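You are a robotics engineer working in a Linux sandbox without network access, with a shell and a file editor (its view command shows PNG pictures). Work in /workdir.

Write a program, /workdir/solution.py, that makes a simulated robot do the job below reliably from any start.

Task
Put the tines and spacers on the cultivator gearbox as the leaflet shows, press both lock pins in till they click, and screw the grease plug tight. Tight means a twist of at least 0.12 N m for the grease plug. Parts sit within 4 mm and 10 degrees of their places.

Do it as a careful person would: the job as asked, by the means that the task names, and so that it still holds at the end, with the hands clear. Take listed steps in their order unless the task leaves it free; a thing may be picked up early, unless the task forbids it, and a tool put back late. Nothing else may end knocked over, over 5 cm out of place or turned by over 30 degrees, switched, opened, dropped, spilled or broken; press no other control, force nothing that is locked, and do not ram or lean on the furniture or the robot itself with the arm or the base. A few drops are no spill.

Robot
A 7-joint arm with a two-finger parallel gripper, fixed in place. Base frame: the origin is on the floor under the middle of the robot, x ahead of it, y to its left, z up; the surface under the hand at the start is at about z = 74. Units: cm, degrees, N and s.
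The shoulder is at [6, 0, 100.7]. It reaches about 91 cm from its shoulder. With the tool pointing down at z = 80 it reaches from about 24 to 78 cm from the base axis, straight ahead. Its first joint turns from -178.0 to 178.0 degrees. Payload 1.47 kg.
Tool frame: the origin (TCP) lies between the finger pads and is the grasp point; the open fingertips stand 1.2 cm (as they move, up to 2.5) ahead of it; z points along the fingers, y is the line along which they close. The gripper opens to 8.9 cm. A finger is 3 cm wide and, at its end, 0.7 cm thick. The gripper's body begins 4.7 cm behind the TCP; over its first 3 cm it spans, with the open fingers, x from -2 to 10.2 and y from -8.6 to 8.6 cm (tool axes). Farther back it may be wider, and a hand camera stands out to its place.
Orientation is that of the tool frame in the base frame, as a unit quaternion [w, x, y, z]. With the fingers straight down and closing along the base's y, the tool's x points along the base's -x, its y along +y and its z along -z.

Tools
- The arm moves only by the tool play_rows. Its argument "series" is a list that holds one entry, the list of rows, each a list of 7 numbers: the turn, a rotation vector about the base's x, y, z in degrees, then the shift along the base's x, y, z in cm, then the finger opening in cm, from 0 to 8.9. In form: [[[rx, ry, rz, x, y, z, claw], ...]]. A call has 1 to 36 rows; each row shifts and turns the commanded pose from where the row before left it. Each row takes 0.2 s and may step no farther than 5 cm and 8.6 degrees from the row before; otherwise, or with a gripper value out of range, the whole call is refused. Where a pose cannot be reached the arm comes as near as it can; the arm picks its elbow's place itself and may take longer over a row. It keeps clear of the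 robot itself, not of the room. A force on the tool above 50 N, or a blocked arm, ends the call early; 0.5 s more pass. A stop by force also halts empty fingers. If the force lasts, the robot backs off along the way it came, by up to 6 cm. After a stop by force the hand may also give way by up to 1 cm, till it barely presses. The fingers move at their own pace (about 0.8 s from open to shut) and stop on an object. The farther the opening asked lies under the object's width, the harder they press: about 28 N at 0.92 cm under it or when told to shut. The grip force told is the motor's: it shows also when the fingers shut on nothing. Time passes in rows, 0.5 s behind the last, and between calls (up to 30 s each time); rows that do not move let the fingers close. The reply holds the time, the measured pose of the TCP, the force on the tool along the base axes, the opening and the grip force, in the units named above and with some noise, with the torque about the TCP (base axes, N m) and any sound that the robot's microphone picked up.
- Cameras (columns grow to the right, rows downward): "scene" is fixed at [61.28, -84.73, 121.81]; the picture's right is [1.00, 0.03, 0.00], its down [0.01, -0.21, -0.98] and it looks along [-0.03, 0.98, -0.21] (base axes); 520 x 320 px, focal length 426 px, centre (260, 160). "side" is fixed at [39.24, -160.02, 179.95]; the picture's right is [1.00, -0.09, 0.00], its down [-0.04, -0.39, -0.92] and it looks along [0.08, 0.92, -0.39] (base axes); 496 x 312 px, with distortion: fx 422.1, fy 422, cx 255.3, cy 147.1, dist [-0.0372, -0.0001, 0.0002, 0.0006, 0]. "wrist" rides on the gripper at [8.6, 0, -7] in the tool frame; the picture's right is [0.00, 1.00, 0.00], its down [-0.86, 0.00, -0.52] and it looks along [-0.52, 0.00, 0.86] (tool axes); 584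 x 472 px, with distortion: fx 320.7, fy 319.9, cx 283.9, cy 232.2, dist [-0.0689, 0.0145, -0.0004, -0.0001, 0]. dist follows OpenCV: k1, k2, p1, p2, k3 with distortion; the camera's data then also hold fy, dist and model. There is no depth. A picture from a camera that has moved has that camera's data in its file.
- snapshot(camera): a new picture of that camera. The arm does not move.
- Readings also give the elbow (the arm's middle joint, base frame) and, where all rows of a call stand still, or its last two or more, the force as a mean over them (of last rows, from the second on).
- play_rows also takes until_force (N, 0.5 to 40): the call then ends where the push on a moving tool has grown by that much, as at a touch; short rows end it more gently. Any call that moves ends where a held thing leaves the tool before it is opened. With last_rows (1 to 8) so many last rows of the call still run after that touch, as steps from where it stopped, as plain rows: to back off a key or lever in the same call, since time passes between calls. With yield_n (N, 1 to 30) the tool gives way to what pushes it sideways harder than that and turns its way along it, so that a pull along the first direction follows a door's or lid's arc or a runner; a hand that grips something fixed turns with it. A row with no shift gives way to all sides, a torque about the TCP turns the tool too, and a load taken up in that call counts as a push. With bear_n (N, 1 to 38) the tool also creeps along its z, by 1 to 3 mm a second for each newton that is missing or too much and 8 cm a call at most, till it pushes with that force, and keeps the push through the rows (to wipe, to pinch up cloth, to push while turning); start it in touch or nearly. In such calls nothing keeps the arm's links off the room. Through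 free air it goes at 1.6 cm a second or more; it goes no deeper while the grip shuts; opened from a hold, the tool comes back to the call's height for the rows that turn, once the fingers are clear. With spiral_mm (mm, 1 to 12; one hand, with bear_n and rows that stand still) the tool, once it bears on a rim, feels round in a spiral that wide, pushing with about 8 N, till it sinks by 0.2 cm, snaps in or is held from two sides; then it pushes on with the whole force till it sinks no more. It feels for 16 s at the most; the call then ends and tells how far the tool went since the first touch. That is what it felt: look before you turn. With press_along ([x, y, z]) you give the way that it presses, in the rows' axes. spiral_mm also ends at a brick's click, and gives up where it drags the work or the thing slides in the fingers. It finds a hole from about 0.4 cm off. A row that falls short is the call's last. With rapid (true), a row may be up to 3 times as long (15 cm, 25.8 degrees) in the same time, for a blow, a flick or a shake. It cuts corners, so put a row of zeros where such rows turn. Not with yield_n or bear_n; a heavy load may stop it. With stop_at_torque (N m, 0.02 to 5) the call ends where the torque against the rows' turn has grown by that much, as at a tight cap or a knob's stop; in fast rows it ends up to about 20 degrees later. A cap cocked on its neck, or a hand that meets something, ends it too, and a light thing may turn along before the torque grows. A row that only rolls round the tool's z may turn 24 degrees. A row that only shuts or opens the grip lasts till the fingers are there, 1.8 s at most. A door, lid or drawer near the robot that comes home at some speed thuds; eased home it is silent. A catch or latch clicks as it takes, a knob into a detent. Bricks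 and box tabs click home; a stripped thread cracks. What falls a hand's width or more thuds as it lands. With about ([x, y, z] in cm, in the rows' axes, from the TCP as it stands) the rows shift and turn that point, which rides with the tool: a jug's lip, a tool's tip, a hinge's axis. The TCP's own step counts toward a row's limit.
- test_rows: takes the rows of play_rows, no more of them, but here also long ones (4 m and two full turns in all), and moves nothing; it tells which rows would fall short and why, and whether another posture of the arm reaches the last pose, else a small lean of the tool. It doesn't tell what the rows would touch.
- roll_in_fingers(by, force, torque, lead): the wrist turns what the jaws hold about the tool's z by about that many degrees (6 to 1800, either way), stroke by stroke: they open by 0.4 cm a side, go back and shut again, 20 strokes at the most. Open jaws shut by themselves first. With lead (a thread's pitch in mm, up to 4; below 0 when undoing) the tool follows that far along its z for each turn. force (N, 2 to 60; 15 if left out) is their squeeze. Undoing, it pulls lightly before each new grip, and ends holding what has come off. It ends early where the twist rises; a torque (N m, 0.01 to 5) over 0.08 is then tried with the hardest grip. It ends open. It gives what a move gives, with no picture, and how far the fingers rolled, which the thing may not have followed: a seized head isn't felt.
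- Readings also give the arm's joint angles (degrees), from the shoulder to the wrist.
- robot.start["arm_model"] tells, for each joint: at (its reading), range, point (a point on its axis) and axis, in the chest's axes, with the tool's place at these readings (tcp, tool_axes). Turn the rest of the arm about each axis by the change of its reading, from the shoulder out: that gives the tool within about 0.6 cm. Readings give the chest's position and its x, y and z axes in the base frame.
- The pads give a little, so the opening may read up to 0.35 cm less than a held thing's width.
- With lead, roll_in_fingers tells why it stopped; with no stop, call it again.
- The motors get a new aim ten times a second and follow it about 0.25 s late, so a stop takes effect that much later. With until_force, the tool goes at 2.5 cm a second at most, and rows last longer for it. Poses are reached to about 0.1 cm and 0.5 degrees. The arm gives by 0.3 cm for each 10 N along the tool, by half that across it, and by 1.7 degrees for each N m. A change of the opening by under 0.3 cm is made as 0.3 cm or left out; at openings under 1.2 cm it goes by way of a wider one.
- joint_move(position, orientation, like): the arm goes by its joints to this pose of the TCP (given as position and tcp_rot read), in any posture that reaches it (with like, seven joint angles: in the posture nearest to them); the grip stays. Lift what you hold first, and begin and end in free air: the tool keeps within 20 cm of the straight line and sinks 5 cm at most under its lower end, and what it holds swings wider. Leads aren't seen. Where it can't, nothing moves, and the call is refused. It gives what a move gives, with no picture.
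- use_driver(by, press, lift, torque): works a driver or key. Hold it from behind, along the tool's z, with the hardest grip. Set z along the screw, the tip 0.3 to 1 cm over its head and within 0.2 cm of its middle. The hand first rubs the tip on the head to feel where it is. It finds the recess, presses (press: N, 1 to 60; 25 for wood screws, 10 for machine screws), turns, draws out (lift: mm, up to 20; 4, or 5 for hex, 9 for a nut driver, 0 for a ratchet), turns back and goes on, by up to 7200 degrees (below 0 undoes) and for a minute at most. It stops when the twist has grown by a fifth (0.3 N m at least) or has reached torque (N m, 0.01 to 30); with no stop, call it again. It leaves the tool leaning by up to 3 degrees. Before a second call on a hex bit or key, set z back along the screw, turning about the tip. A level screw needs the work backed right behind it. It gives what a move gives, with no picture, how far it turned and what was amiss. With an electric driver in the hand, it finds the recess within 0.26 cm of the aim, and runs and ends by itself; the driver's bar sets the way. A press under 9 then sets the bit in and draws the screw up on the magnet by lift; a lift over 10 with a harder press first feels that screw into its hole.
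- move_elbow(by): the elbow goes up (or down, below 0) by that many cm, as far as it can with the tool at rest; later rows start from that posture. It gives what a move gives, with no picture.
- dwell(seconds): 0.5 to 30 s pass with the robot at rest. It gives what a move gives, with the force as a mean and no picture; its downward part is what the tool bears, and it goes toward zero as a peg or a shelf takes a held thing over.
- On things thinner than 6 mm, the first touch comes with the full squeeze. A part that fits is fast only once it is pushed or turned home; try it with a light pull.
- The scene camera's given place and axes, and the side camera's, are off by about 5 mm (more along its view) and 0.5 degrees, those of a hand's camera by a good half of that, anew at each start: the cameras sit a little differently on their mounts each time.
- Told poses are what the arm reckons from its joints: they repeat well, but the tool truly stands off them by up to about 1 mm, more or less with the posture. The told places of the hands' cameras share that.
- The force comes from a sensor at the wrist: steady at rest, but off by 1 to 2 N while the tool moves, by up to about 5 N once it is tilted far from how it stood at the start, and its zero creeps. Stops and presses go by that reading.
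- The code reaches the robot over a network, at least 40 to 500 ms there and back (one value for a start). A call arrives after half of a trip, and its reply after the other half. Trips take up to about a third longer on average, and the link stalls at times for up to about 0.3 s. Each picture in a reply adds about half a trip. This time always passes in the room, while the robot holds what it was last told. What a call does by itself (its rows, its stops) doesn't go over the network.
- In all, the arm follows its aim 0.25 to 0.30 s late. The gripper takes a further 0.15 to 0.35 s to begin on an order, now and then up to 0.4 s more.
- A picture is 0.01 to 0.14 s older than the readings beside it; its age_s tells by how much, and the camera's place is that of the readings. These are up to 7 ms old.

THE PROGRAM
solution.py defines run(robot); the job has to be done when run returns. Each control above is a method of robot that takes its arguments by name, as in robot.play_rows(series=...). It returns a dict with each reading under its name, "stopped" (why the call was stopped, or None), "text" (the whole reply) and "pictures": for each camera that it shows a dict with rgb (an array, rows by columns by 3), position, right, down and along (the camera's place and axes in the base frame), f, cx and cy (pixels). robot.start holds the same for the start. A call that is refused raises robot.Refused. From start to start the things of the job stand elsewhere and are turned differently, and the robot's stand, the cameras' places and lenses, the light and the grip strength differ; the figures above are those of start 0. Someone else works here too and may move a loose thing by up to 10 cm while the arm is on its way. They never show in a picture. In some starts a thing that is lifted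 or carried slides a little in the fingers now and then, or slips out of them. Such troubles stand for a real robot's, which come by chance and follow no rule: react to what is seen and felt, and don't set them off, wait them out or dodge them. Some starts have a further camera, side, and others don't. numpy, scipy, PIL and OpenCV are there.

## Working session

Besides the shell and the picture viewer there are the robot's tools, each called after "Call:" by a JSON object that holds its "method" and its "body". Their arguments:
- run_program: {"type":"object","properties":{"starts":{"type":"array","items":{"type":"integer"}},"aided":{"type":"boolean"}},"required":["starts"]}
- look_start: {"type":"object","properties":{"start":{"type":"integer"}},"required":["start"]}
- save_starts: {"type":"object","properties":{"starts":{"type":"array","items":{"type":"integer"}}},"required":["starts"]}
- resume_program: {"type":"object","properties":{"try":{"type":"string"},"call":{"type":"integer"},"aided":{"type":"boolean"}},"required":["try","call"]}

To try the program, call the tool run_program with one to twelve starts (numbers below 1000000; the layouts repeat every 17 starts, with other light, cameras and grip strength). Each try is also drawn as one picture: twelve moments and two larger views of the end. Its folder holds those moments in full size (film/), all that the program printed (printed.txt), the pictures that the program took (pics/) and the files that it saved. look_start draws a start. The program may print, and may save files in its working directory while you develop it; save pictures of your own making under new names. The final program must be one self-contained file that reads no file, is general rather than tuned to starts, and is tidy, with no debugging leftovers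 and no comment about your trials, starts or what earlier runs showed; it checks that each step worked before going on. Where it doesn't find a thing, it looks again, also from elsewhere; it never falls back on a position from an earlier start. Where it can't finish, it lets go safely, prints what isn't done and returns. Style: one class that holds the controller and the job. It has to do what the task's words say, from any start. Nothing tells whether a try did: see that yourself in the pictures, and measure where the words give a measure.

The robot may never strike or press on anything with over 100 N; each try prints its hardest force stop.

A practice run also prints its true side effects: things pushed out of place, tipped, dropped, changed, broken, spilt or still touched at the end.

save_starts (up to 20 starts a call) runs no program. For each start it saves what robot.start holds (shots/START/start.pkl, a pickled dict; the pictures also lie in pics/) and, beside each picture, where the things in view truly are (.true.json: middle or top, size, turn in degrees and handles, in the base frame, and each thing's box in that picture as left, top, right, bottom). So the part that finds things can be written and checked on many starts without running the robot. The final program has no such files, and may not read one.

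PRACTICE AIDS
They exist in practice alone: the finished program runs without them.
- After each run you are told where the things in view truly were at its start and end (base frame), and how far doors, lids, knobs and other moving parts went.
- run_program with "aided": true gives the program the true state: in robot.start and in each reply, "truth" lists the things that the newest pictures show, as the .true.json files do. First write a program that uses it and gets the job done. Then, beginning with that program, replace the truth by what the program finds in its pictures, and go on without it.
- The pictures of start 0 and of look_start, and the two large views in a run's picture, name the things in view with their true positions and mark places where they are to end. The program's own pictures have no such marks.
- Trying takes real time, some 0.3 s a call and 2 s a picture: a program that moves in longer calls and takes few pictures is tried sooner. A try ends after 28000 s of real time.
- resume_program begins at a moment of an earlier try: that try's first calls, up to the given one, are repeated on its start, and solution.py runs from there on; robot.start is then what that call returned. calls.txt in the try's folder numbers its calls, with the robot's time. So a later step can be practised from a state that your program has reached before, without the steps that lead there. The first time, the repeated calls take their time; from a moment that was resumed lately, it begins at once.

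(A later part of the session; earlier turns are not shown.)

Call:
{"method": "run_program", "body": {"starts": [18,20,21,22,23,24,25,28,29,30,32,33], "aided": true}}

```text
start 18: the program ran to its end; ended at 34 s after 22 calls; force stops 0; side effects: none; picture: runs/015_start18/film.png
truly, at the start (base frame, cm): dust cap middle [22.0, 55.2, 77.3], turned -135.0 degrees; star tine middle [26.5, 72.4, 82.7], turned 45.0 degrees; star tine middle [20.1, 78.8, 82.7], turned 45.0 degrees; dust cap middle [48.1, 29.0, 77.3], turned -135.0 degrees; short spacer middle [52.4, 24.8, 76.3], turned -135.0 degrees; star tine middle [65.4, 33.5, 82.7], turned 45.0 degrees; long spacer middle [57.1, 20.1, 76.3], turned -135.0 degrees; star tine middle [71.7, 27.2, 82.7], turned 45.0 degrees; end collar middle [61.8, 15.4, 76.7], turned -135.0 degrees; lock pin middle [25.5, 46.6, 75.6], turned -15.0 degrees; lock pin middle [37.1, 43.7, 75.6], turned 9.0 degrees; grease plug middle [40.0, 31.5, 76.1], turned -133.0 degrees; cultivator gearbox middle [45.3, 52.3, 83.6], turned -45.0 degrees; tine kit board middle [42.8, 49.9, 78.3], turned -45.0 degrees
truly, at the end (base frame, cm): dust cap middle [22.0, 55.2, 77.3], turned -135.0 degrees; star tine middle [26.5, 72.4, 82.7], turned 45.0 degrees; star tine middle [20.1, 78.8, 82.7], turned 45.0 degrees; dust cap middle [48.1, 29.0, 77.3], turned -135.0 degrees; short spacer middle [52.4, 24.8, 76.3], turned -135.0 degrees; star tine middle [65.4, 33.5, 82.7], turned 45.0 degrees; long spacer middle [57.1, 20.1, 76.3], turned -135.0 degrees; star tine middle [71.7, 27.2, 82.7], turned 45.0 degrees; end collar middle [61.8, 15.4, 76.7], turned -135.0 degrees; lock pin middle [25.5, 46.6, 75.6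], turned -15.0 degrees; lock pin middle [37.1, 43.7, 75.6], turned 9.0 degrees; grease plug middle [40.0, 31.5, 76.1], turned -133.0 degrees; cultivator gearbox middle [45.3, 52.3, 83.6], turned -45.0 degrees; tine kit board middle [42.8, 49.9, 78.3], turned -45.0 degrees
right lock pin [  1.22 -11.01   0.6 ] [-0.81  0.59  0.  ]
left lock pin [ -9.37 -17.47   0.6 ] [-0.5   0.87  0.  ]
grease plug [ 11.01 -16.94   1.6 ] [-0. -0. -1.]

start 20: the program ran to its end; ended at 25 s after 16 calls; force stops 0; side effects: none; picture: runs/015_start20/film.png
truly, at the start (base frame, cm): dust cap middle [22.0, 41.1, 77.3], turned -135.0 degrees; short spacer middle [17.7, 45.3, 76.3], turned -135.0 degrees; star tine middle [26.5, 58.3, 82.7], turned 45.0 degrees; long spacer middle [13.0, 50.0, 76.3], turned -135.0 degrees; star tine middle [20.1, 64.7, 82.7], turned 45.0 degrees; end collar middle [8.3, 54.7, 76.7], turned -135.0 degrees; dust cap middle [48.1, 14.9, 77.3], turned -135.0 degrees; short spacer middle [52.4, 10.7, 76.3], turned -135.0 degrees; star tine middle [65.4, 19.4, 82.7], turned 45.0 degrees; long spacer middle [57.1, 5.9, 76.3], turned -135.0 degrees; star tine middle [71.7, 13.1, 82.7], turned 45.0 degrees; end collar middle [61.8, 1.3, 76.7], turned -135.0 degrees; lock pin middle [29.8, 21.7, 74.7], turned 3.0 degrees; lock pin middle [41.2, 17.3, 75.6], turned 93.0 degrees; grease plug middle [37.3, 21.4, 76.1], turned 10.0 degrees; cultivator gearbox middle [45.2, 38.2, 83.6], turned -45.0 degrees
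truly, at the end (base frame, cm): dust cap middle [22.0, 41.1, 77.3], turned -135.0 degrees; short spacer middle [17.7, 45.3, 76.3], turned -135.0 degrees; star tine middle [26.5, 58.3, 82.7], turned 45.0 degrees; long spacer middle [13.0, 50.0, 76.3], turned -135.0 degrees; star tine middle [20.1, 64.7, 82.7], turned 45.0 degrees; end collar middle [8.3, 54.7, 76.7], turned -135.0 degrees; dust cap middle [48.1, 14.9, 77.3], turned -135.0 degrees; short spacer middle [52.4, 10.7, 76.3], turned -135.0 degrees; star tine middle [65.4, 19.4, 82.7], turned 45.0 degrees; star tine middle [71.7, 13.1, 82.7], turned 45.0 degrees; end collar middle [61.8, 1.3, 76.7], turned -135.0 degrees; lock pin middle [29.8, 21.7, 74.7], turned 3.0 degrees; lock pin middle [41.2, 17.3, 75.6], turned 93.0 degrees; grease plug middle [37.3, 21.4, 76.1], turned 10.0 degrees; cultivator gearbox middle [45.2, 38.2, 83.6], turned -45.0 degrees; tine kit board middle [42.8, 35.7, 78.3], turned -45.0 degrees
right lock pin [ 12.64 -15.32   0.6 ] [-0.67 -0.74  0.  ]
left lock pin [ -0.09 -20.35  -0.3 ] [ 0.74 -0.67 -0.  ]
grease plug [  6.24 -15.99   1.6 ] [-0. -0. -1.]

start 21: the program ran to its end; ended at 29 s after 22 calls; force stops 0; side effects: none; picture: runs/015_start21/film.png
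truly, at the start (base frame, cm): dust cap middle [25.5, 44.6, 77.3], turned -135.0 degrees; star tine middle [30.0, 61.8, 82.7], turned 45.0 degrees; long spacer middle [16.5, 53.6, 76.3], turned -135.0 degrees; star tine middle [23.6, 68.2, 82.7], turned 45.0 degrees; dust cap middle [51.7, 18.4, 77.3], turned -135.0 degrees; short spacer middle [55.9, 14.2, 76.3], turned -135.0 degrees; star tine middle [68.9, 22.9, 82.7], turned 45.0 degrees; long spacer middle [60.6, 9.4, 76.3], turned -135.0 degrees; star tine middle [75.3, 16.6, 82.7], turned 45.0 degrees; end collar middle [65.3, 4.8, 76.7], turned -135.0 degrees; lock pin middle [35.4, 39.1, 75.6], turned -29.0 degrees; lock pin middle [47.7, 26.5, 75.6], turned 79.0 degrees; grease plug middle [38.0, 25.6, 76.1], turned 78.0 degrees; cultivator gearbox middle [48.8, 41.7, 83.6], turned -45.0 degrees; tine kit board middle [46.3, 39.2, 78.3], turned -45.0 degrees
truly, at the end (base frame, cm): dust cap middle [25.5, 44.6, 77.3], turned -135.0 degrees; short spacer middle [21.3, 48.8, 76.3], turned -135.0 degrees; star tine middle [30.0, 61.8, 82.7], turned 45.0 degrees; long spacer middle [16.5, 53.6, 76.3], turned -135.0 degrees; star tine middle [23.6, 68.2, 82.7], turned 45.0 degrees; dust cap middle [51.7, 18.4, 77.3], turned -135.0 degrees; star tine middle [68.9, 22.9, 82.7], turned 45.0 degrees; long spacer middle [60.6, 9.4, 76.3], turned -135.0 degrees; star tine middle [75.3, 16.6, 82.7], turned 45.0 degrees; lock pin middle [35.4, 39.1, 75.6], turned -29.0 degrees; lock pin middle [47.7, 26.5, 75.6], turned 79.0 degrees; cultivator gearbox middle [48.8, 41.7, 83.6], turned -45.0 degrees; tine kit board middle [46.3, 39.2, 78.3], turned -45.0 degrees
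right lock pin [  9.08 -10.65   0.6 ] [ 0.83  0.56 -0.  ]
left lock pin [ -7.31 -10.88   0.6 ] [-0.28  0.96  0.  ]
grease plug [  3.77 -17.53   1.6 ] [-0. -0. -1.]

start 22: the program ran to its end; ended at 25 s after 22 calls; force stops 0; side effects: none; picture: runs/015_start22/film.png
truly, at the start (base frame, cm): dust cap middle [32.6, 44.6, 77.3], turned -135.0 degrees; short spacer middle [28.3, 48.8, 76.3], turned -135.0 degrees; star tine middle [37.1, 61.8, 82.7], turned 45.0 degrees; long spacer middle [23.6, 53.6, 76.3], turned -135.0 degrees; star tine middle [30.7, 68.2, 82.7], turned 45.0 degrees; end collar middle [18.9, 58.2, 76.7], turned -135.0 degrees; dust cap middle [58.7, 18.5, 77.3], turned -135.0 degrees; short spacer middle [63.0, 14.2, 76.3], turned -135.0 degrees; star tine middle [76.0, 23.0, 82.7], turned 45.0 degrees; long spacer middle [67.7, 9.5, 76.3], turned -135.0 degrees; star tine middle [82.3, 16.6, 82.7], turned 45.0 degrees; end collar middle [72.4, 4.8, 76.7], turned -135.0 degrees; lock pin middle [38.2, 26.6, 74.7], turned 28.0 degrees; lock pin middle [49.4, 31.9, 75.6], turned 11.0 degrees; grease plug middle [48.3, 26.8, 76.1], turned 40.0 degrees; cultivator gearbox middle [55.8, 41.7, 83.6], turned -45.0 degrees
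truly, at the end (base frame, cm): dust cap middle [32.6, 44.6, 77.3], turned -135.0 degrees; star tine middle [37.1, 61.8, 82.7], turned 45.0 degrees; long spacer middle [23.6, 53.6, 76.3], turned -135.0 degrees; star tine middle [30.7, 68.2, 82.7], turned 45.0 degrees; end collar middle [18.9, 58.2, 76.7], turned -135.0 degrees; dust cap middle [58.7, 18.5, 77.3], turned -135.0 degrees; short spacer middle [63.0, 14.2, 76.3], turned -135.0 degrees; star tine middle [76.0, 23.0, 82.7], turned 45.0 degrees; long spacer middle [67.7, 9.5, 76.3], turned -135.0 degrees; star tine middle [82.3, 16.6, 82.7], turned 45.0 degrees; end collar middle [72.4, 4.8, 76.7], turned -135.0 degrees; lock pin middle [38.2, 26.6, 74.7], turned 28.0 degrees; lock pin middle [49.4, 31.9, 75.6], turned 11.0 degrees; grease plug middle [48.3, 26.8, 76.1], turned 40.0 degrees; cultivator gearbox middle [55.8, 41.7, 83.6], turned -45.0 degrees; tine kit board middle [53.4, 39.3, 78.3], turned -45.0 degrees
right lock pin [  3.29 -10.63   0.6 ] [-0.83  0.56  0.  ]
left lock pin [ -0.75 -22.    -0.3 ] [-0.96  0.29  0.  ]
grease plug [  5.2 -14.4   1.6] [-0. -0. -1.]

start 23: the program ran to its end; ended at 26 s after 20 calls; force stops 0; side effects: none; picture: runs/015_start23/film.png
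truly, at the start (base frame, cm): dust cap middle [29.0, 41.1, 77.3], turned -135.0 degrees; short spacer middle [24.8, 45.3, 76.3], turned -135.0 degrees; star tine middle [33.5, 58.3, 82.7], turned 45.0 degrees; long spacer middle [20.0, 50.0, 76.3], turned -135.0 degrees; star tine middle [27.2, 64.7, 82.7], turned 45.0 degrees; end collar middle [15.4, 54.7, 76.7], turned -135.0 degrees; dust cap middle [55.2, 14.9, 77.3], turned -135.0 degrees; short spacer middle [59.4, 10.7, 76.3], turned -135.0 degrees; star tine middle [72.4, 19.4, 82.7], turned 45.0 degrees; long spacer middle [64.2, 5.9, 76.3], turned -135.0 degrees; star tine middle [78.8, 13.1, 82.7], turned 45.0 degrees; end collar middle [68.8, 1.3, 76.7], turned -135.0 degrees; lock pin middle [37.1, 29.9, 75.6], turned 81.0 degrees; lock pin middle [51.7, 20.5, 75.6], turned 124.0 degrees; grease plug middle [40.8, 22.9, 76.1], turned -178.0 degrees
truly, at the end (base frame, cm): dust cap middle [29.0, 41.1, 77.3], turned -135.0 degrees; short spacer middle [24.8, 45.3, 76.3], turned -135.0 degrees; star tine middle [33.5, 58.3, 82.7], turned 45.0 degrees; long spacer middle [20.0, 50.0, 76.3], turned -135.0 degrees; star tine middle [27.2, 64.7, 82.7], turned 45.0 degrees; end collar middle [15.4, 54.7, 76.7], turned -135.0 degrees; dust cap middle [55.2, 14.9, 77.3], turned -135.0 degrees; short spacer middle [59.4, 10.7, 76.3], turned -135.0 degrees; star tine middle [72.4, 19.4, 82.7], turned 45.0 degrees; long spacer middle [64.2, 5.9, 76.3], turned -135.0 degrees; star tine middle [78.8, 13.1, 82.7], turned 45.0 degrees; end collar middle [68.8, 1.3, 76.7], turned -135.0 degrees; lock pin middle [37.1, 29.9, 75.6], turned 81.0 degrees; lock pin middle [51.7, 20.5, 75.6], turned 124.0 degrees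; grease plug middle [40.8, 22.9, 76.1], turned -178.0 degrees; cultivator gearbox middle [52.3, 38.2, 83.6], turned -45.0 degrees
right lock pin [ 12.27 -10.37   0.6 ] [-0.19 -0.98  0.  ]
left lock pin [ -4.02 -14.48   0.6 ] [-0.81 -0.59  0.  ]
grease plug [  2.66 -17.46   1.6 ] [-0. -0. -1.]

start 24: the program ran to its end; ended at 31 s after 24 calls; force stops 0; side effects: none; picture: runs/015_start24/film.png
truly, at the start (base frame, cm): dust cap middle [22.0, 55.2, 77.3], turned -135.0 degrees; short spacer middle [17.7, 59.4, 76.3], turned -135.0 degrees; star tine middle [26.4, 72.4, 82.7], turned 45.0 degrees; long spacer middle [13.0, 64.2, 76.3], turned -135.0 degrees; star tine middle [20.1, 78.8, 82.7], turned 45.0 degrees; end collar middle [8.3, 68.9, 76.7], turned -135.0 degrees; dust cap middle [48.1, 29.1, 77.3], turned -135.0 degrees; short spacer middle [52.4, 24.8, 76.3], turned -135.0 degrees; star tine middle [65.4, 33.6, 82.7], turned 45.0 degrees; long spacer middle [57.1, 20.1, 76.3], turned -135.0 degrees; star tine middle [71.7, 27.2, 82.7], turned 45.0 degrees; end collar middle [61.8, 15.4, 76.7], turned -135.0 degrees; lock pin middle [26.7, 44.3, 75.6], turned 29.0 degrees; lock pin middle [53.4, 59.8, 75.6], turned -27.0 degrees; grease plug middle [37.2, 39.8, 76.1], turned 114.0 degrees
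truly, at the end (base frame, cm): dust cap middle [22.0, 55.2, 77.3], turned -135.0 degrees; short spacer middle [17.7, 59.4, 76.3], turned -135.0 degrees; star tine middle [26.4, 72.4, 82.7], turned 45.0 degrees; long spacer middle [13.0, 64.2, 76.3], turned -135.0 degrees; star tine middle [20.1, 78.8, 82.7], turned 45.0 degrees; end collar middle [8.3, 68.9, 76.7], turned -135.0 degrees; dust cap middle [48.1, 29.1, 77.3], turned -135.0 degrees; short spacer middle [52.4, 24.8, 76.3], turned -135.0 degrees; star tine middle [65.4, 33.6, 82.7], turned 45.0 degrees; long spacer middle [57.1, 20.1, 76.3], turned -135.0 degrees; star tine middle [71.7, 27.2, 82.7], turned 45.0 degrees; end collar middle [61.8, 15.4, 76.7], turned -135.0 degrees; lock pin middle [26.7, 44.3, 75.6], turned 29.0 degrees; grease plug middle [37.2, 39.8, 76.1], turned 114.0 degrees; cultivator gearbox middle [45.2, 52.3, 83.6], turned -45.0 degrees; tine kit board middle [42.8, 49.9, 78.3], turned -45.0 degrees
right lock pin [ 0.81 11.5   0.6 ] [-0.31  0.95  0.  ]
left lock pin [ -8.5  -16.99   0.6 ] [ 0.96 -0.28 -0.  ]
grease plug [  3.16 -13.05   1.6 ] [-0. -0. -1.]

start 25: the program ran to its end; ended at 22 s after 18 calls; force stops 0; side effects: none; picture: runs/015_start25/film.png
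truly, at the start (base frame, cm): dust cap middle [11.3, 51.7, 77.3], turned -135.0 degrees; short spacer middle [7.1, 55.9, 76.3], turned -135.0 degrees; star tine middle [15.8, 68.9, 82.7], turned 45.0 degrees; long spacer middle [2.4, 60.6, 76.3], turned -135.0 degrees; star tine middle [9.5, 75.3, 82.7], turned 45.0 degrees; end collar middle [-2.3, 65.3, 76.7], turned -135.0 degrees; dust cap middle [37.5, 25.5, 77.3], turned -135.0 degrees; short spacer middle [41.8, 21.3, 76.3], turned -135.0 degrees; star tine middle [54.7, 30.0, 82.7], turned 45.0 degrees; long spacer middle [46.5, 16.5, 76.3], turned -135.0 degrees; star tine middle [61.1, 23.7, 82.7], turned 45.0 degrees; end collar middle [51.2, 11.9, 76.7], turned -135.0 degrees; lock pin middle [12.8, 41.9, 75.0], turned -99.0 degrees; lock pin middle [32.8, 34.2, 75.6], turned 97.0 degrees; grease plug middle [21.9, 36.2, 76.1], turned 144.0 degrees
truly, at the end (base frame, cm): dust cap middle [11.3, 51.7, 77.3], turned -135.0 degrees; short spacer middle [7.1, 55.9, 76.3], turned -135.0 degrees; star tine middle [15.8, 68.9, 82.7], turned 45.0 degrees; long spacer middle [2.4, 60.6, 76.3], turned -135.0 degrees; star tine middle [9.5, 75.3, 82.7], turned 45.0 degrees; end collar middle [-2.3, 65.3, 76.7], turned -135.0 degrees; dust cap middle [37.5, 25.5, 77.3], turned -135.0 degrees; short spacer middle [41.8, 21.3, 76.3], turned -135.0 degrees; star tine middle [54.7, 30.0, 82.7], turned 45.0 degrees; long spacer middle [46.5, 16.5, 76.3], turned -135.0 degrees; star tine middle [61.1, 23.7, 82.7], turned 45.0 degrees; end collar middle [51.2, 11.9, 76.7], turned -135.0 degrees; lock pin middle [12.8, 41.9, 75.0], turned -99.0 degrees; lock pin middle [32.8, 34.2, 75.6], turned 97.0 degrees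; grease plug middle [21.9, 36.2, 76.1], turned 144.0 degrees; cultivator gearbox middle [34.6, 48.8, 83.6], turned -45.0 degrees
right lock pin [ 9.69 -9.26  0.6 ] [-0.62 -0.79  0.  ]
left lock pin [-11.45 -19.46   0.21] [ 0.79  0.58 -0.19]
grease plug [ -0.11 -16.42   1.6 ] [-0. -0. -1.]

start 28: the program ran to its end; ended at 22 s after 16 calls; force stops 0; side effects: none; picture: runs/015_start28/film.png
truly, at the start (base frame, cm): dust cap middle [11.3, 44.6, 77.3], turned -135.0 degrees; short spacer middle [7.1, 48.8, 76.3], turned -135.0 degrees; star tine middle [15.8, 61.8, 82.7], turned 45.0 degrees; long spacer middle [2.4, 53.6, 76.3], turned -135.0 degrees; star tine middle [9.5, 68.2, 82.7], turned 45.0 degrees; end collar middle [-2.3, 58.2, 76.7], turned -135.0 degrees; dust cap middle [37.5, 18.5, 77.3], turned -135.0 degrees; short spacer middle [41.8, 14.2, 76.3], turned -135.0 degrees; star tine middle [54.7, 23.0, 82.7], turned 45.0 degrees; long spacer middle [46.5, 9.5, 76.3], turned -135.0 degrees; star tine middle [61.1, 16.6, 82.7], turned 45.0 degrees; end collar middle [51.2, 4.8, 76.7], turned -135.0 degrees; lock pin middle [23.4, 37.7, 75.7], turned 164.0 degrees; lock pin middle [25.5, 29.6, 75.6], turned 89.0 degrees; grease plug middle [28.2, 21.2, 76.1], turned 111.0 degrees; cultivator gearbox middle [34.6, 41.7, 83.6], turned -45.0 degrees
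truly, at the end (base frame, cm): dust cap middle [11.3, 44.6, 77.3], turned -135.0 degrees; short spacer middle [7.1, 48.8, 76.3], turned -135.0 degrees; star tine middle [15.8, 61.8, 82.7], turned 45.0 degrees; long spacer middle [2.4, 53.6, 76.3], turned -135.0 degrees; star tine middle [9.5, 68.2, 82.7], turned 45.0 degrees; end collar middle [-2.3, 58.2, 76.7], turned -135.0 degrees; dust cap middle [37.5, 18.5, 77.3], turned -135.0 degrees; short spacer middle [41.8, 14.2, 76.3], turned -135.0 degrees; star tine middle [54.7, 23.0, 82.7], turned 45.0 degrees; long spacer middle [46.5, 9.5, 76.3], turned -135.0 degrees; star tine middle [61.1, 16.6, 82.7], turned 45.0 degrees; end collar middle [51.2, 4.8, 76.7], turned -135.0 degrees; lock pin middle [23.4, 37.7, 75.7], turned 164.0 degrees; lock pin middle [25.5, 29.6, 75.6], turned 89.0 degrees; grease plug middle [28.2, 21.2, 76.1], turned 111.0 degrees; cultivator gearbox middle [34.6, 41.7, 83.6], turned -45.0 degrees
right lock pin [  2.89 -12.77   0.6 ] [-0.72 -0.69  0.  ]
left lock pin [-5.64 -8.33  0.7 ] [ 0.48 -0.87  0.  ]
grease plug [  9.95 -17.57   1.6 ] [-0. -0. -1.]

start 29: the program ran to its end; ended at 33 s after 24 calls; force stops 0; side effects: none; picture: runs/015_start29/film.png
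truly, at the start (base frame, cm): dust cap middle [32.6, 44.6, 77.3], turned -135.0 degrees; short spacer middle [28.3, 48.8, 76.3], turned -135.0 degrees; star tine middle [37.1, 61.8, 82.7], turned 45.0 degrees; long spacer middle [23.6, 53.6, 76.3], turned -135.0 degrees; star tine middle [30.7, 68.2, 82.7], turned 45.0 degrees; end collar middle [18.9, 58.2, 76.7], turned -135.0 degrees; dust cap middle [58.7, 18.4, 77.3], turned -135.0 degrees; short spacer middle [63.0, 14.2, 76.3], turned -135.0 degrees; star tine middle [76.0, 22.9, 82.7], turned 45.0 degrees; long spacer middle [67.7, 9.4, 76.3], turned -135.0 degrees; star tine middle [82.3, 16.6, 82.7], turned 45.0 degrees; end collar middle [72.4, 4.8, 76.7], turned -135.0 degrees; lock pin middle [43.5, 38.8, 75.6], turned 97.0 degrees; lock pin middle [56.1, 24.7, 75.6], turned 5.0 degrees; grease plug middle [49.3, 30.0, 76.2], turned 63.0 degrees
truly, at the end (base frame, cm): dust cap middle [32.6, 44.6, 77.3], turned -135.0 degrees; star tine middle [37.1, 61.8, 82.7], turned 45.0 degrees; star tine middle [30.7, 68.2, 82.7], turned 45.0 degrees; dust cap middle [58.7, 18.4, 77.3], turned -135.0 degrees; short spacer middle [63.0, 14.2, 76.3], turned -135.0 degrees; star tine middle [76.0, 22.9, 82.7], turned 45.0 degrees; long spacer middle [67.7, 9.4, 76.3], turned -135.0 degrees; star tine middle [82.3, 16.6, 82.7], turned 45.0 degrees; end collar middle [72.4, 4.8, 76.7], turned -135.0 degrees; lock pin middle [43.5, 38.8, 75.6], turned 97.0 degrees; lock pin middle [56.1, 24.7, 75.6], turned 5.0 degrees; grease plug middle [49.3, 30.0, 76.2], turned 63.0 degrees; cultivator gearbox middle [55.9, 41.7, 83.6], turned -45.0 degrees; tine kit board middle [53.4, 39.2, 78.3], turned -45.0 degrees
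right lock pin [ 13.05 -11.07   0.6 ] [-0.77  0.64  0.  ]
left lock pin [-6.   -8.44  0.6 ] [-0.62 -0.79  0.  ]
grease plug [  4.12 -11.27   1.2 ] [-0.95 -0.31  0.  ]

start 30: the program ran to its end; ended at 27 s after 22 calls; force stops 0; side effects: none; picture: runs/015_start30/film.png
truly, at the start (base frame, cm): dust cap middle [18.4, 58.7, 77.3], turned -135.0 degrees; short spacer middle [14.2, 63.0, 76.3], turned -135.0 degrees; star tine middle [22.9, 76.0, 82.7], turned 45.0 degrees; long spacer middle [9.4, 67.7, 76.3], turned -135.0 degrees; star tine middle [16.6, 82.3, 82.7], turned 45.0 degrees; end collar middle [4.8, 72.4, 76.7], turned -135.0 degrees; dust cap middle [44.6, 32.6, 77.3], turned -135.0 degrees; short spacer middle [48.8, 28.3, 76.3], turned -135.0 degrees; star tine middle [61.8, 37.1, 82.7], turned 45.0 degrees; long spacer middle [53.6, 23.6, 76.3], turned -135.0 degrees; star tine middle [68.2, 30.7, 82.7], turned 45.0 degrees; end collar middle [58.2, 18.9, 76.7], turned -135.0 degrees; lock pin middle [17.4, 51.5, 75.0], turned -170.0 degrees; lock pin middle [32.9, 40.3, 75.6], turned 50.0 degrees; grease plug middle [30.0, 42.3, 76.1], turned -32.0 degrees; cultivator gearbox middle [41.7, 55.9, 83.6], turned -45.0 degrees
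truly, at the end (base frame, cm): dust cap middle [18.4, 58.7, 77.3], turned -135.0 degrees; short spacer middle [14.2, 63.0, 76.3], turned -135.0 degrees; star tine middle [22.9, 76.0, 82.7], turned 45.0 degrees; long spacer middle [9.4, 67.7, 76.3], turned -135.0 degrees; star tine middle [16.6, 82.3, 82.7], turned 45.0 degrees; end collar middle [4.8, 72.4, 76.7], turned -135.0 degrees; dust cap middle [44.6, 32.6, 77.3], turned -135.0 degrees; short spacer middle [48.8, 28.3, 76.3], turned -135.0 degrees; star tine middle [61.8, 37.1, 82.7], turned 45.0 degrees; long spacer middle [53.6, 23.6, 76.3], turned -135.0 degrees; star tine middle [68.2, 30.7, 82.7], turned 45.0 degrees; end collar middle [58.2, 18.9, 76.7], turned -135.0 degrees; lock pin middle [17.4, 51.5, 75.0], turned -170.0 degrees; lock pin middle [32.9, 40.3, 75.6], turned 50.0 degrees; grease plug middle [30.0, 42.3, 76.1], turned -32.0 degrees; cultivator gearbox middle [41.7, 55.9, 83.6], turned -45.0 degrees
right lock pin [  5.86 -15.64   0.6 ] [-1.   -0.09  0.  ]
left lock pin [-13.23 -19.4   -0.21] [-0.8   0.56  0.19]
grease plug [  1.3  -16.38   1.6 ] [-0. -0. -1.]

start 32: the program ran to its end; ended at 26 s after 20 calls; force stops 0; side effects: none; picture: runs/015_start32/film.png
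truly, at the start (base frame, cm): dust cap middle [54.6, 8.5, 77.3], turned 180.0 degrees; short spacer middle [54.6, 14.5, 76.3], turned 180.0 degrees; star tine middle [69.9, 17.5, 82.7], turned 0.0 degrees; long spacer middle [54.6, 21.2, 76.3], turned 180.0 degrees; star tine middle [69.9, 26.5, 82.7], turned 0.0 degrees; end collar middle [54.6, 27.8, 76.7], turned 180.0 degrees; dust cap middle [54.6, -28.5, 77.3], turned 180.0 degrees; short spacer middle [54.6, -34.5, 76.3], turned 180.0 degrees; star tine middle [69.9, -37.5, 82.7], turned 0.0 degrees; long spacer middle [54.6, -41.2, 76.3], turned 180.0 degrees; star tine middle [69.9, -46.5, 82.7], turned 0.0 degrees; end collar middle [54.6, -47.8, 76.7], turned 180.0 degrees; lock pin middle [52.7, -4.1, 75.6], turned 77.0 degrees; lock pin middle [50.1, -6.6, 75.6], turned -17.0 degrees; grease plug middle [51.0, -22.8, 76.1], turned -42.0 degrees; cultivator gearbox middle [69.0, -10.0, 83.6], turned -90.0 degrees
truly, at the end (base frame, cm): star tine middle [69.9, 17.5, 82.7], turned 0.0 degrees; star tine middle [69.9, 26.5, 82.7], turned 0.0 degrees; dust cap middle [54.6, -28.5, 77.3], turned 180.0 degrees; short spacer middle [54.6, -34.5, 76.3], turned 180.0 degrees; star tine middle [69.9, -37.5, 82.7], turned 0.0 degrees; long spacer middle [54.6, -41.2, 76.3], turned 180.0 degrees; star tine middle [69.9, -46.5, 82.7], turned 0.0 degrees; end collar middle [54.6, -47.8, 76.7], turned 180.0 degrees; lock pin middle [52.7, -4.1, 75.6], turned 77.0 degrees; lock pin middle [50.1, -6.6, 75.6], turned -17.0 degrees; grease plug middle [51.0, -22.8, 76.1], turned -42.0 degrees; cultivator gearbox middle [69.0, -10.0, 83.6], turned -90.0 degrees; tine kit board middle [65.5, -10.0, 78.3], turned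 -90.0 degrees
right lock pin [ -2.35 -17.72   0.6 ] [-0.96  0.29  0.  ]
left lock pin [ -6.15 -15.87   0.6 ] [ 0.22  0.97 -0.  ]
grease plug [ 12.8 -16.5   1.6] [-0. -0. -1.]

start 33: the program ran to its end; ended at 25 s after 18 calls; force stops 0; side effects: none; picture: runs/015_start33/film.png
truly, at the start (base frame, cm): dust cap middle [18.4, 51.7, 77.3], turned -135.0 degrees; short spacer middle [14.2, 55.9, 76.3], turned -135.0 degrees; star tine middle [22.9, 68.9, 82.7], turned 45.0 degrees; long spacer middle [9.4, 60.6, 76.3], turned -135.0 degrees; star tine middle [16.5, 75.3, 82.7], turned 45.0 degrees; end collar middle [4.8, 65.3, 76.7], turned -135.0 degrees; dust cap middle [44.6, 25.5, 77.3], turned -135.0 degrees; short spacer middle [48.8, 21.3, 76.3], turned -135.0 degrees; star tine middle [61.8, 30.0, 82.7], turned 45.0 degrees; long spacer middle [53.6, 16.5, 76.3], turned -135.0 degrees; star tine middle [68.2, 23.7, 82.7], turned 45.0 degrees; end collar middle [58.2, 11.9, 76.7], turned -135.0 degrees; lock pin middle [10.0, 49.5, 74.6], turned 35.0 degrees; lock pin middle [35.2, 33.6, 75.6], turned 1.0 degrees; grease plug middle [39.4, 25.3, 76.1], turned -50.0 degrees; cultivator gearbox middle [41.7, 48.8, 83.6], turned -45.0 degrees
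truly, at the end (base frame, cm): dust cap middle [18.4, 51.7, 77.3], turned -135.0 degrees; short spacer middle [14.2, 55.9, 76.3], turned -135.0 degrees; star tine middle [22.9, 68.9, 82.7], turned 45.0 degrees; long spacer middle [9.4, 60.6, 76.3], turned -135.0 degrees; star tine middle [16.5, 75.3, 82.7], turned 45.0 degrees; end collar middle [4.8, 65.3, 76.7], turned -135.0 degrees; dust cap middle [44.6, 25.5, 77.3], turned -135.0 degrees; short spacer middle [48.8, 21.3, 76.3], turned -135.0 degrees; star tine middle [61.8, 30.0, 82.7], turned 45.0 degrees; long spacer middle [53.6, 16.5, 76.3], turned -135.0 degrees; star tine middle [68.2, 23.7, 82.7], turned 45.0 degrees; end collar middle [58.2, 11.9, 76.7], turned -135.0 degrees; lock pin middle [10.0, 49.5, 74.6], turned 35.0 degrees; lock pin middle [35.2, 33.6, 75.6], turned 1.0 degrees; grease plug middle [39.4, 25.3, 76.1], turned -50.0 degrees; cultivator gearbox middle [41.7, 48.8, 83.6], turned -45.0 degrees
right lock pin [  5.34 -13.09   0.6 ] [ 0.72 -0.69 -0.  ]
left lock pin [-21.85 -20.62  -0.4 ] [-0.98  0.17  0.  ]
grease plug [ 14.97 -16.75   1.6 ] [-0. -0. -1.]
```

```bash
cd /workdir && ls && wc -l src/*.py && cat src/00_head.py
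```

```text
ba.py
base.py
crop.py
e1.py
e2.py
e3.py
e4.py
e5.py
e6.py
e7.py
e8.py
e9.py
geo.py
k1.py
mk.sh
mon.py
ov.py
pics
runs
shots
solution.py
src
start0
t2.py
t_peg.py
t_plan.py
tab.py
v
z1.py
  177 src/00_head.py
  210 src/10_motion.py
   95 src/30_plan.py
  150 src/40_job.py
   81 src/stub.py
   10 src/surv.py
  723 total
"""Assemble the cultivator gearbox: caps, spacers, tines and collars, two lock pins, the grease plug.

Lengths are in cm, angles in degrees. All poses are in the board frame: its origin is on the kit
board under the middle of the shaft, x runs along the shaft, y away from the robot, z up.
A pose is a pair (position, rotation matrix). A part's own x is its axis.
"""
from types import SimpleNamespace

import cv2
import numpy as np
from scipy.optimize import least_squares
from scipy.spatial import cKDTree
from scipy.spatial.transform import Rotation

X, Y, Z = np.eye(3)
FINGERS_DOWN = np.diag([1.0, -1.0, -1.0])
BOARD_HEIGHT = 75.0
SHAFT_Z, SHAFT_END, SHAFT_FLAT = 11.0, 16.6, 11.68
PIN_X, BOSS_TOP = 15.55, 16.4

# Each kind of part as cylinders (radius, from, to) along its axis; the first one is gripped.
SHAPES = {
    "dust cap": [(2.3, -0.6, 0.6)],
    "short spacer": [(1.35, -0.8, 0.8)],
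    "long spacer": [(1.35, -1.5, 1.5)],
    "end collar": [(1.7, -0.5, 0.5)],
    "tine": [(1.35, -1.2, 1.2), (3.9, -0.15, 0.15)],
    "lock pin": [(0.635, -0.95, 0.95), (0.225, 0.95, 3.15)],
    "grease plug": [(1.25, -0.6, 0.6), (0.5, 0.6, 1.6)],
}
PEGS = ("lock pin", "grease plug")
# The leaflet's steps for each side: kind, its middle in the kit, its |x| on the shaft.
STACK = [
    ("dust cap", (18.5, -13, 2.3), 3.6),
    ("short spacer", (24.5, -13, 1.35), 5.0),
    ("tine", (27.5, 2.4, 7.65), 7.0),
    ("long spacer", (31.25, -13, 1.35), 9.7),
    ("tine", (36.5, 2.4, 7.65), 12.4),
    ("end collar", (37.8, -13, 1.7), 14.1),
]
# Ways to hold a round part, the best first: the angle from the fingers to the part's axis, the part's
# middle along the tool's x, how far behind the fingertips that middle lies, and the cylinder gripped.
HOLDS = {
    "dust cap": [(-90, -1.05, 0.9, 0), (-45, -1.18, 0.32, 0), (45, 1.18, 0.32, 0)],
    "short spacer": [(-90, -0.9, 0.8, 0), (-45, -1.04, 0.46, 0), (45, 1.04, 0.46, 0)],
    "long spacer": [(-90, -1.1, 0.8, 0), (-45, -0.8, 0.7, 0), (45, 0.8, 0.7, 0)],
    "end collar": [(-80, -1.1, 0.8, 0), (-45, -1.25, 0.25, 0), (45, 1.25, 0.25, 0)],
    "lock pin": [(45, -0.99, 0.155, 0), (60, -0.86, 0.17, 0), (0, 0, 0.6, 0), (90, 0, 0.47, 0), (90, 0.9, 0.47, 0),
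                 (90, -0.9, 0.47, 0), (120, 1.03, 0.27, 0), (135, 1.17, 0.33, 0), (90, 1.7, 0.47, 0),
                 (90, -1.7, 0.47, 0), (90, -2.8, 0.47, 1), (90, -3.5, 0.47, 1)],
    "grease plug": [(0, 0, 0.55, 0), (0, 0.8, 0.55, 0), (20, 0.2, 0.6, 0), (45, -0.8, 0.7, 0), (45, 0.3, 0.6, 0),
                    (90, 0, 0.9, 0), (135, 0.8, 0.7, 0), (135, 1.2, 0.3, 0)],
}
for _kind in PEGS:
    HOLDS[_kind] = [(s * slant, s * x, *rest) for slant, x, *rest in HOLDS[_kind] for s in (1, -1) if s > 0 or slant or x]
# A tine is pinched by its disc between two arms: the hand's lean, and that gap's, towards the robot.
TINE_HOLDS = [(0, 0), (10, 0), (19, 0), (41, 60), (50, 60)]
# What stands fixed: boxes (middle, half sizes) and rods (from, to, radius).
BOXES = [((0, 0, 4), (2.2, 2.4, 3.2)), ((0, -13, 0.6), (1.1, 1.1, 0.65))]
BOXES += [((x, -13, 1.2), (0.85, 0.85, 1.15)) for x in (10, -10)]
BOXES += [((x, 2.4, 3.8), (1.05, 1.85, 3.8)) for x in (27.5, -27.5, 36.5, -36.5)]
RODS = [((-2.4, 0, SHAFT_Z), (2.4, 0, SHAFT_Z), 4.2), ((-3, 0, SHAFT_Z), (3, 0, SHAFT_Z), 1.8),
        ((-SHAFT_END, 0, SHAFT_Z), (SHAFT_END, 0, SHAFT_Z), 0.9), ((0, 0, 14), (0, 0, BOSS_TOP), 1.1),
        ((0, 2.5, 12.7), (0, 7.6, 16.1), 1.75), ((0, 7.6, 16.1), (0, 9.3, 17.3), 0.6)]


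def turn(axis, degrees):
    return Rotation.from_rotvec(np.multiply(axis, degrees), degrees=True).as_matrix()


def rotvec(R):
    return Rotation.from_matrix(R).as_rotvec(degrees=True)


def unit(v):
    return v / (np.linalg.norm(v, axis=-1, keepdims=True) + 1e-12)


def angle(a, b):
    return np.degrees(np.arccos(np.clip(np.dot(a, b), -1, 1)))


def frame_along(axis):
    """A rotation whose x is the axis and whose y is level."""
    y = unit(np.cross(Z, axis)) if abs(axis[2]) < 0.999 else unit(Y - axis * axis[1])
    return np.column_stack([axis, y, np.cross(axis, y)])


def hand(heading, tilt=0.0, roll=0.0):
    """Fingers down with the camera's side at the heading; then leant to that side, and to the robot."""
    return turn(X, roll) @ turn(Z, heading) @ turn(Y, tilt) @ FINGERS_DOWN


def fingertip(opening):
    """How far the fingertips stand ahead of the TCP."""
    return np.sqrt(30.25 - (opening / 2 - 0.9) ** 2) - 2.99


def between(a, b, count):
    """That many poses in even steps after pose a, the last one being b."""
    swing = rotvec(b[1] @ a[1].T)
    return [(a[0] + (b[0] - a[0]) * t, turn(swing, t) @ a[1]) for t in np.arange(1, count + 1) / count]


def steps_between(a, b, length, degrees):
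    return int(np.ceil(max(np.linalg.norm(b[0] - a[0]) / length, np.linalg.norm(rotvec(b[1] @ a[1].T)) / degrees, 1)))


def grid(*ranges, step):
    axes = [np.linspace(lo, hi, int(np.ceil((hi - lo) / step)) + 1) for lo, hi in ranges]
    return np.stack(np.meshgrid(*axes, indexing="ij"), -1).reshape(-1, len(ranges))


def cylinder_points(radius, start, end, step=0.35):
    """Points on the surface of a cylinder along x."""
    profile = [(x, radius) for x in grid((start, end), step=step)[:, 0]]
    profile += [(x, r) for x in (start, end) for r in np.arange(radius - step, 0, -step)]
    rings = []
    for x, r in profile:
        t = np.linspace(0, 2 * np.pi, max(6, int(2 * np.pi * r / step)), endpoint=False)
        rings.append(np.column_stack([np.full_like(t, x), r * np.cos(t), r * np.sin(t)]))
    return np.vstack(rings)


def part_points(kind):
    points = [cylinder_points(*piece) for piece in SHAPES[kind]]
    if kind == "tine":
        r, across, side = grid((3.5, 8.5), (-1, 1), (-1, 1), step=0.5).T
        arm = np.column_stack([side * np.interp(r, [6.2, 8.5], [0.15, 1.3]), r, across * np.interp(r, [3.5, 8.5], [1.3, 0.5])])
        points += [arm[abs(side) == 1] @ turn(X, 60 * k).T for k in range(6)]
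    return np.vstack(points)


def fixed_points():
    points = []
    for middle, half in BOXES:
        box = grid(*[(-h, h) for h in half], step=0.4)
        points.append(middle + box[(abs(box) > np.array(half) - 0.01).any(1)])
    for start, end, radius in RODS:
        axis = np.subtract(end, start)
        points.append(start + cylinder_points(radius, 0, np.linalg.norm(axis), 0.5) @ frame_along(unit(axis)).T)
    for x, y, z in ((41, -18, 0), (41, 14, 0), (13, -7, 1), (13, 7, 1)):
        points.append(grid((-x, x), (y, y), (z, z), step=0.4))
    leaflet = grid((-28, 24), (22, 22), (-1, 26), step=2.0)
    leaflet[:, 1] += 0.45 * leaflet[:, 2]
    return np.vstack(points + [leaflet])


def floor_height(points):
    """The height of the gearbox's foot plate, the board or the table under each point."""
    x, y = np.abs(points[..., 0]), points[..., 1]
    return np.where((x < 13) & (abs(y) < 7), 1.0, np.where((x < 41) & (y > -18) & (y < 14), 0.0, -1.0))


def hand_gap(points, opening):
    """Distance of points, given in the tool frame, from the fingers, the hand and its camera."""
    x, y, z = points[:, 0], abs(points[:, 1]), points[:, 2]
    back, half = fingertip(opening) - z, opening / 2
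    outer = half + np.interp(back, [0, 3.2, 5.6], [0.7, 1.5, 4.15])
    finger = np.maximum.reduce([abs(x) - 1.5, half - y, y - outer, -back, back - 10])
    body = np.maximum.reduce([abs(x) - np.interp(-z, [7.7, 10], [2, 4.3]), y - 5.3, z + 4.7, -z - 29])
    camera = np.maximum.reduce([abs(x - 6.3) - 4.1, y - 4.5, z + 5.8, -z - 12])
    return np.minimum.reduce([finger, body, camera])


def hand_corners(opening):
    """The outermost points of the hand in the tool frame."""
    half, tip = opening / 2, fingertip(opening)
    rims = [(x, y, z) for x in (-1.5, 0, 1.5) for y, z in ((half, tip), (half + 0.7, tip), (half + 4.15, tip - 5.6))]
    rims += [(10.4, 4.5, -5.8), (10.4, 4.5, -12), (-4.3, 4.3, -10)]
    return np.vstack([rims, np.multiply(rims, (1, -1, 1))])


class Trouble(Exception):
    """A step did not work; the message says what was seen or felt."""
```

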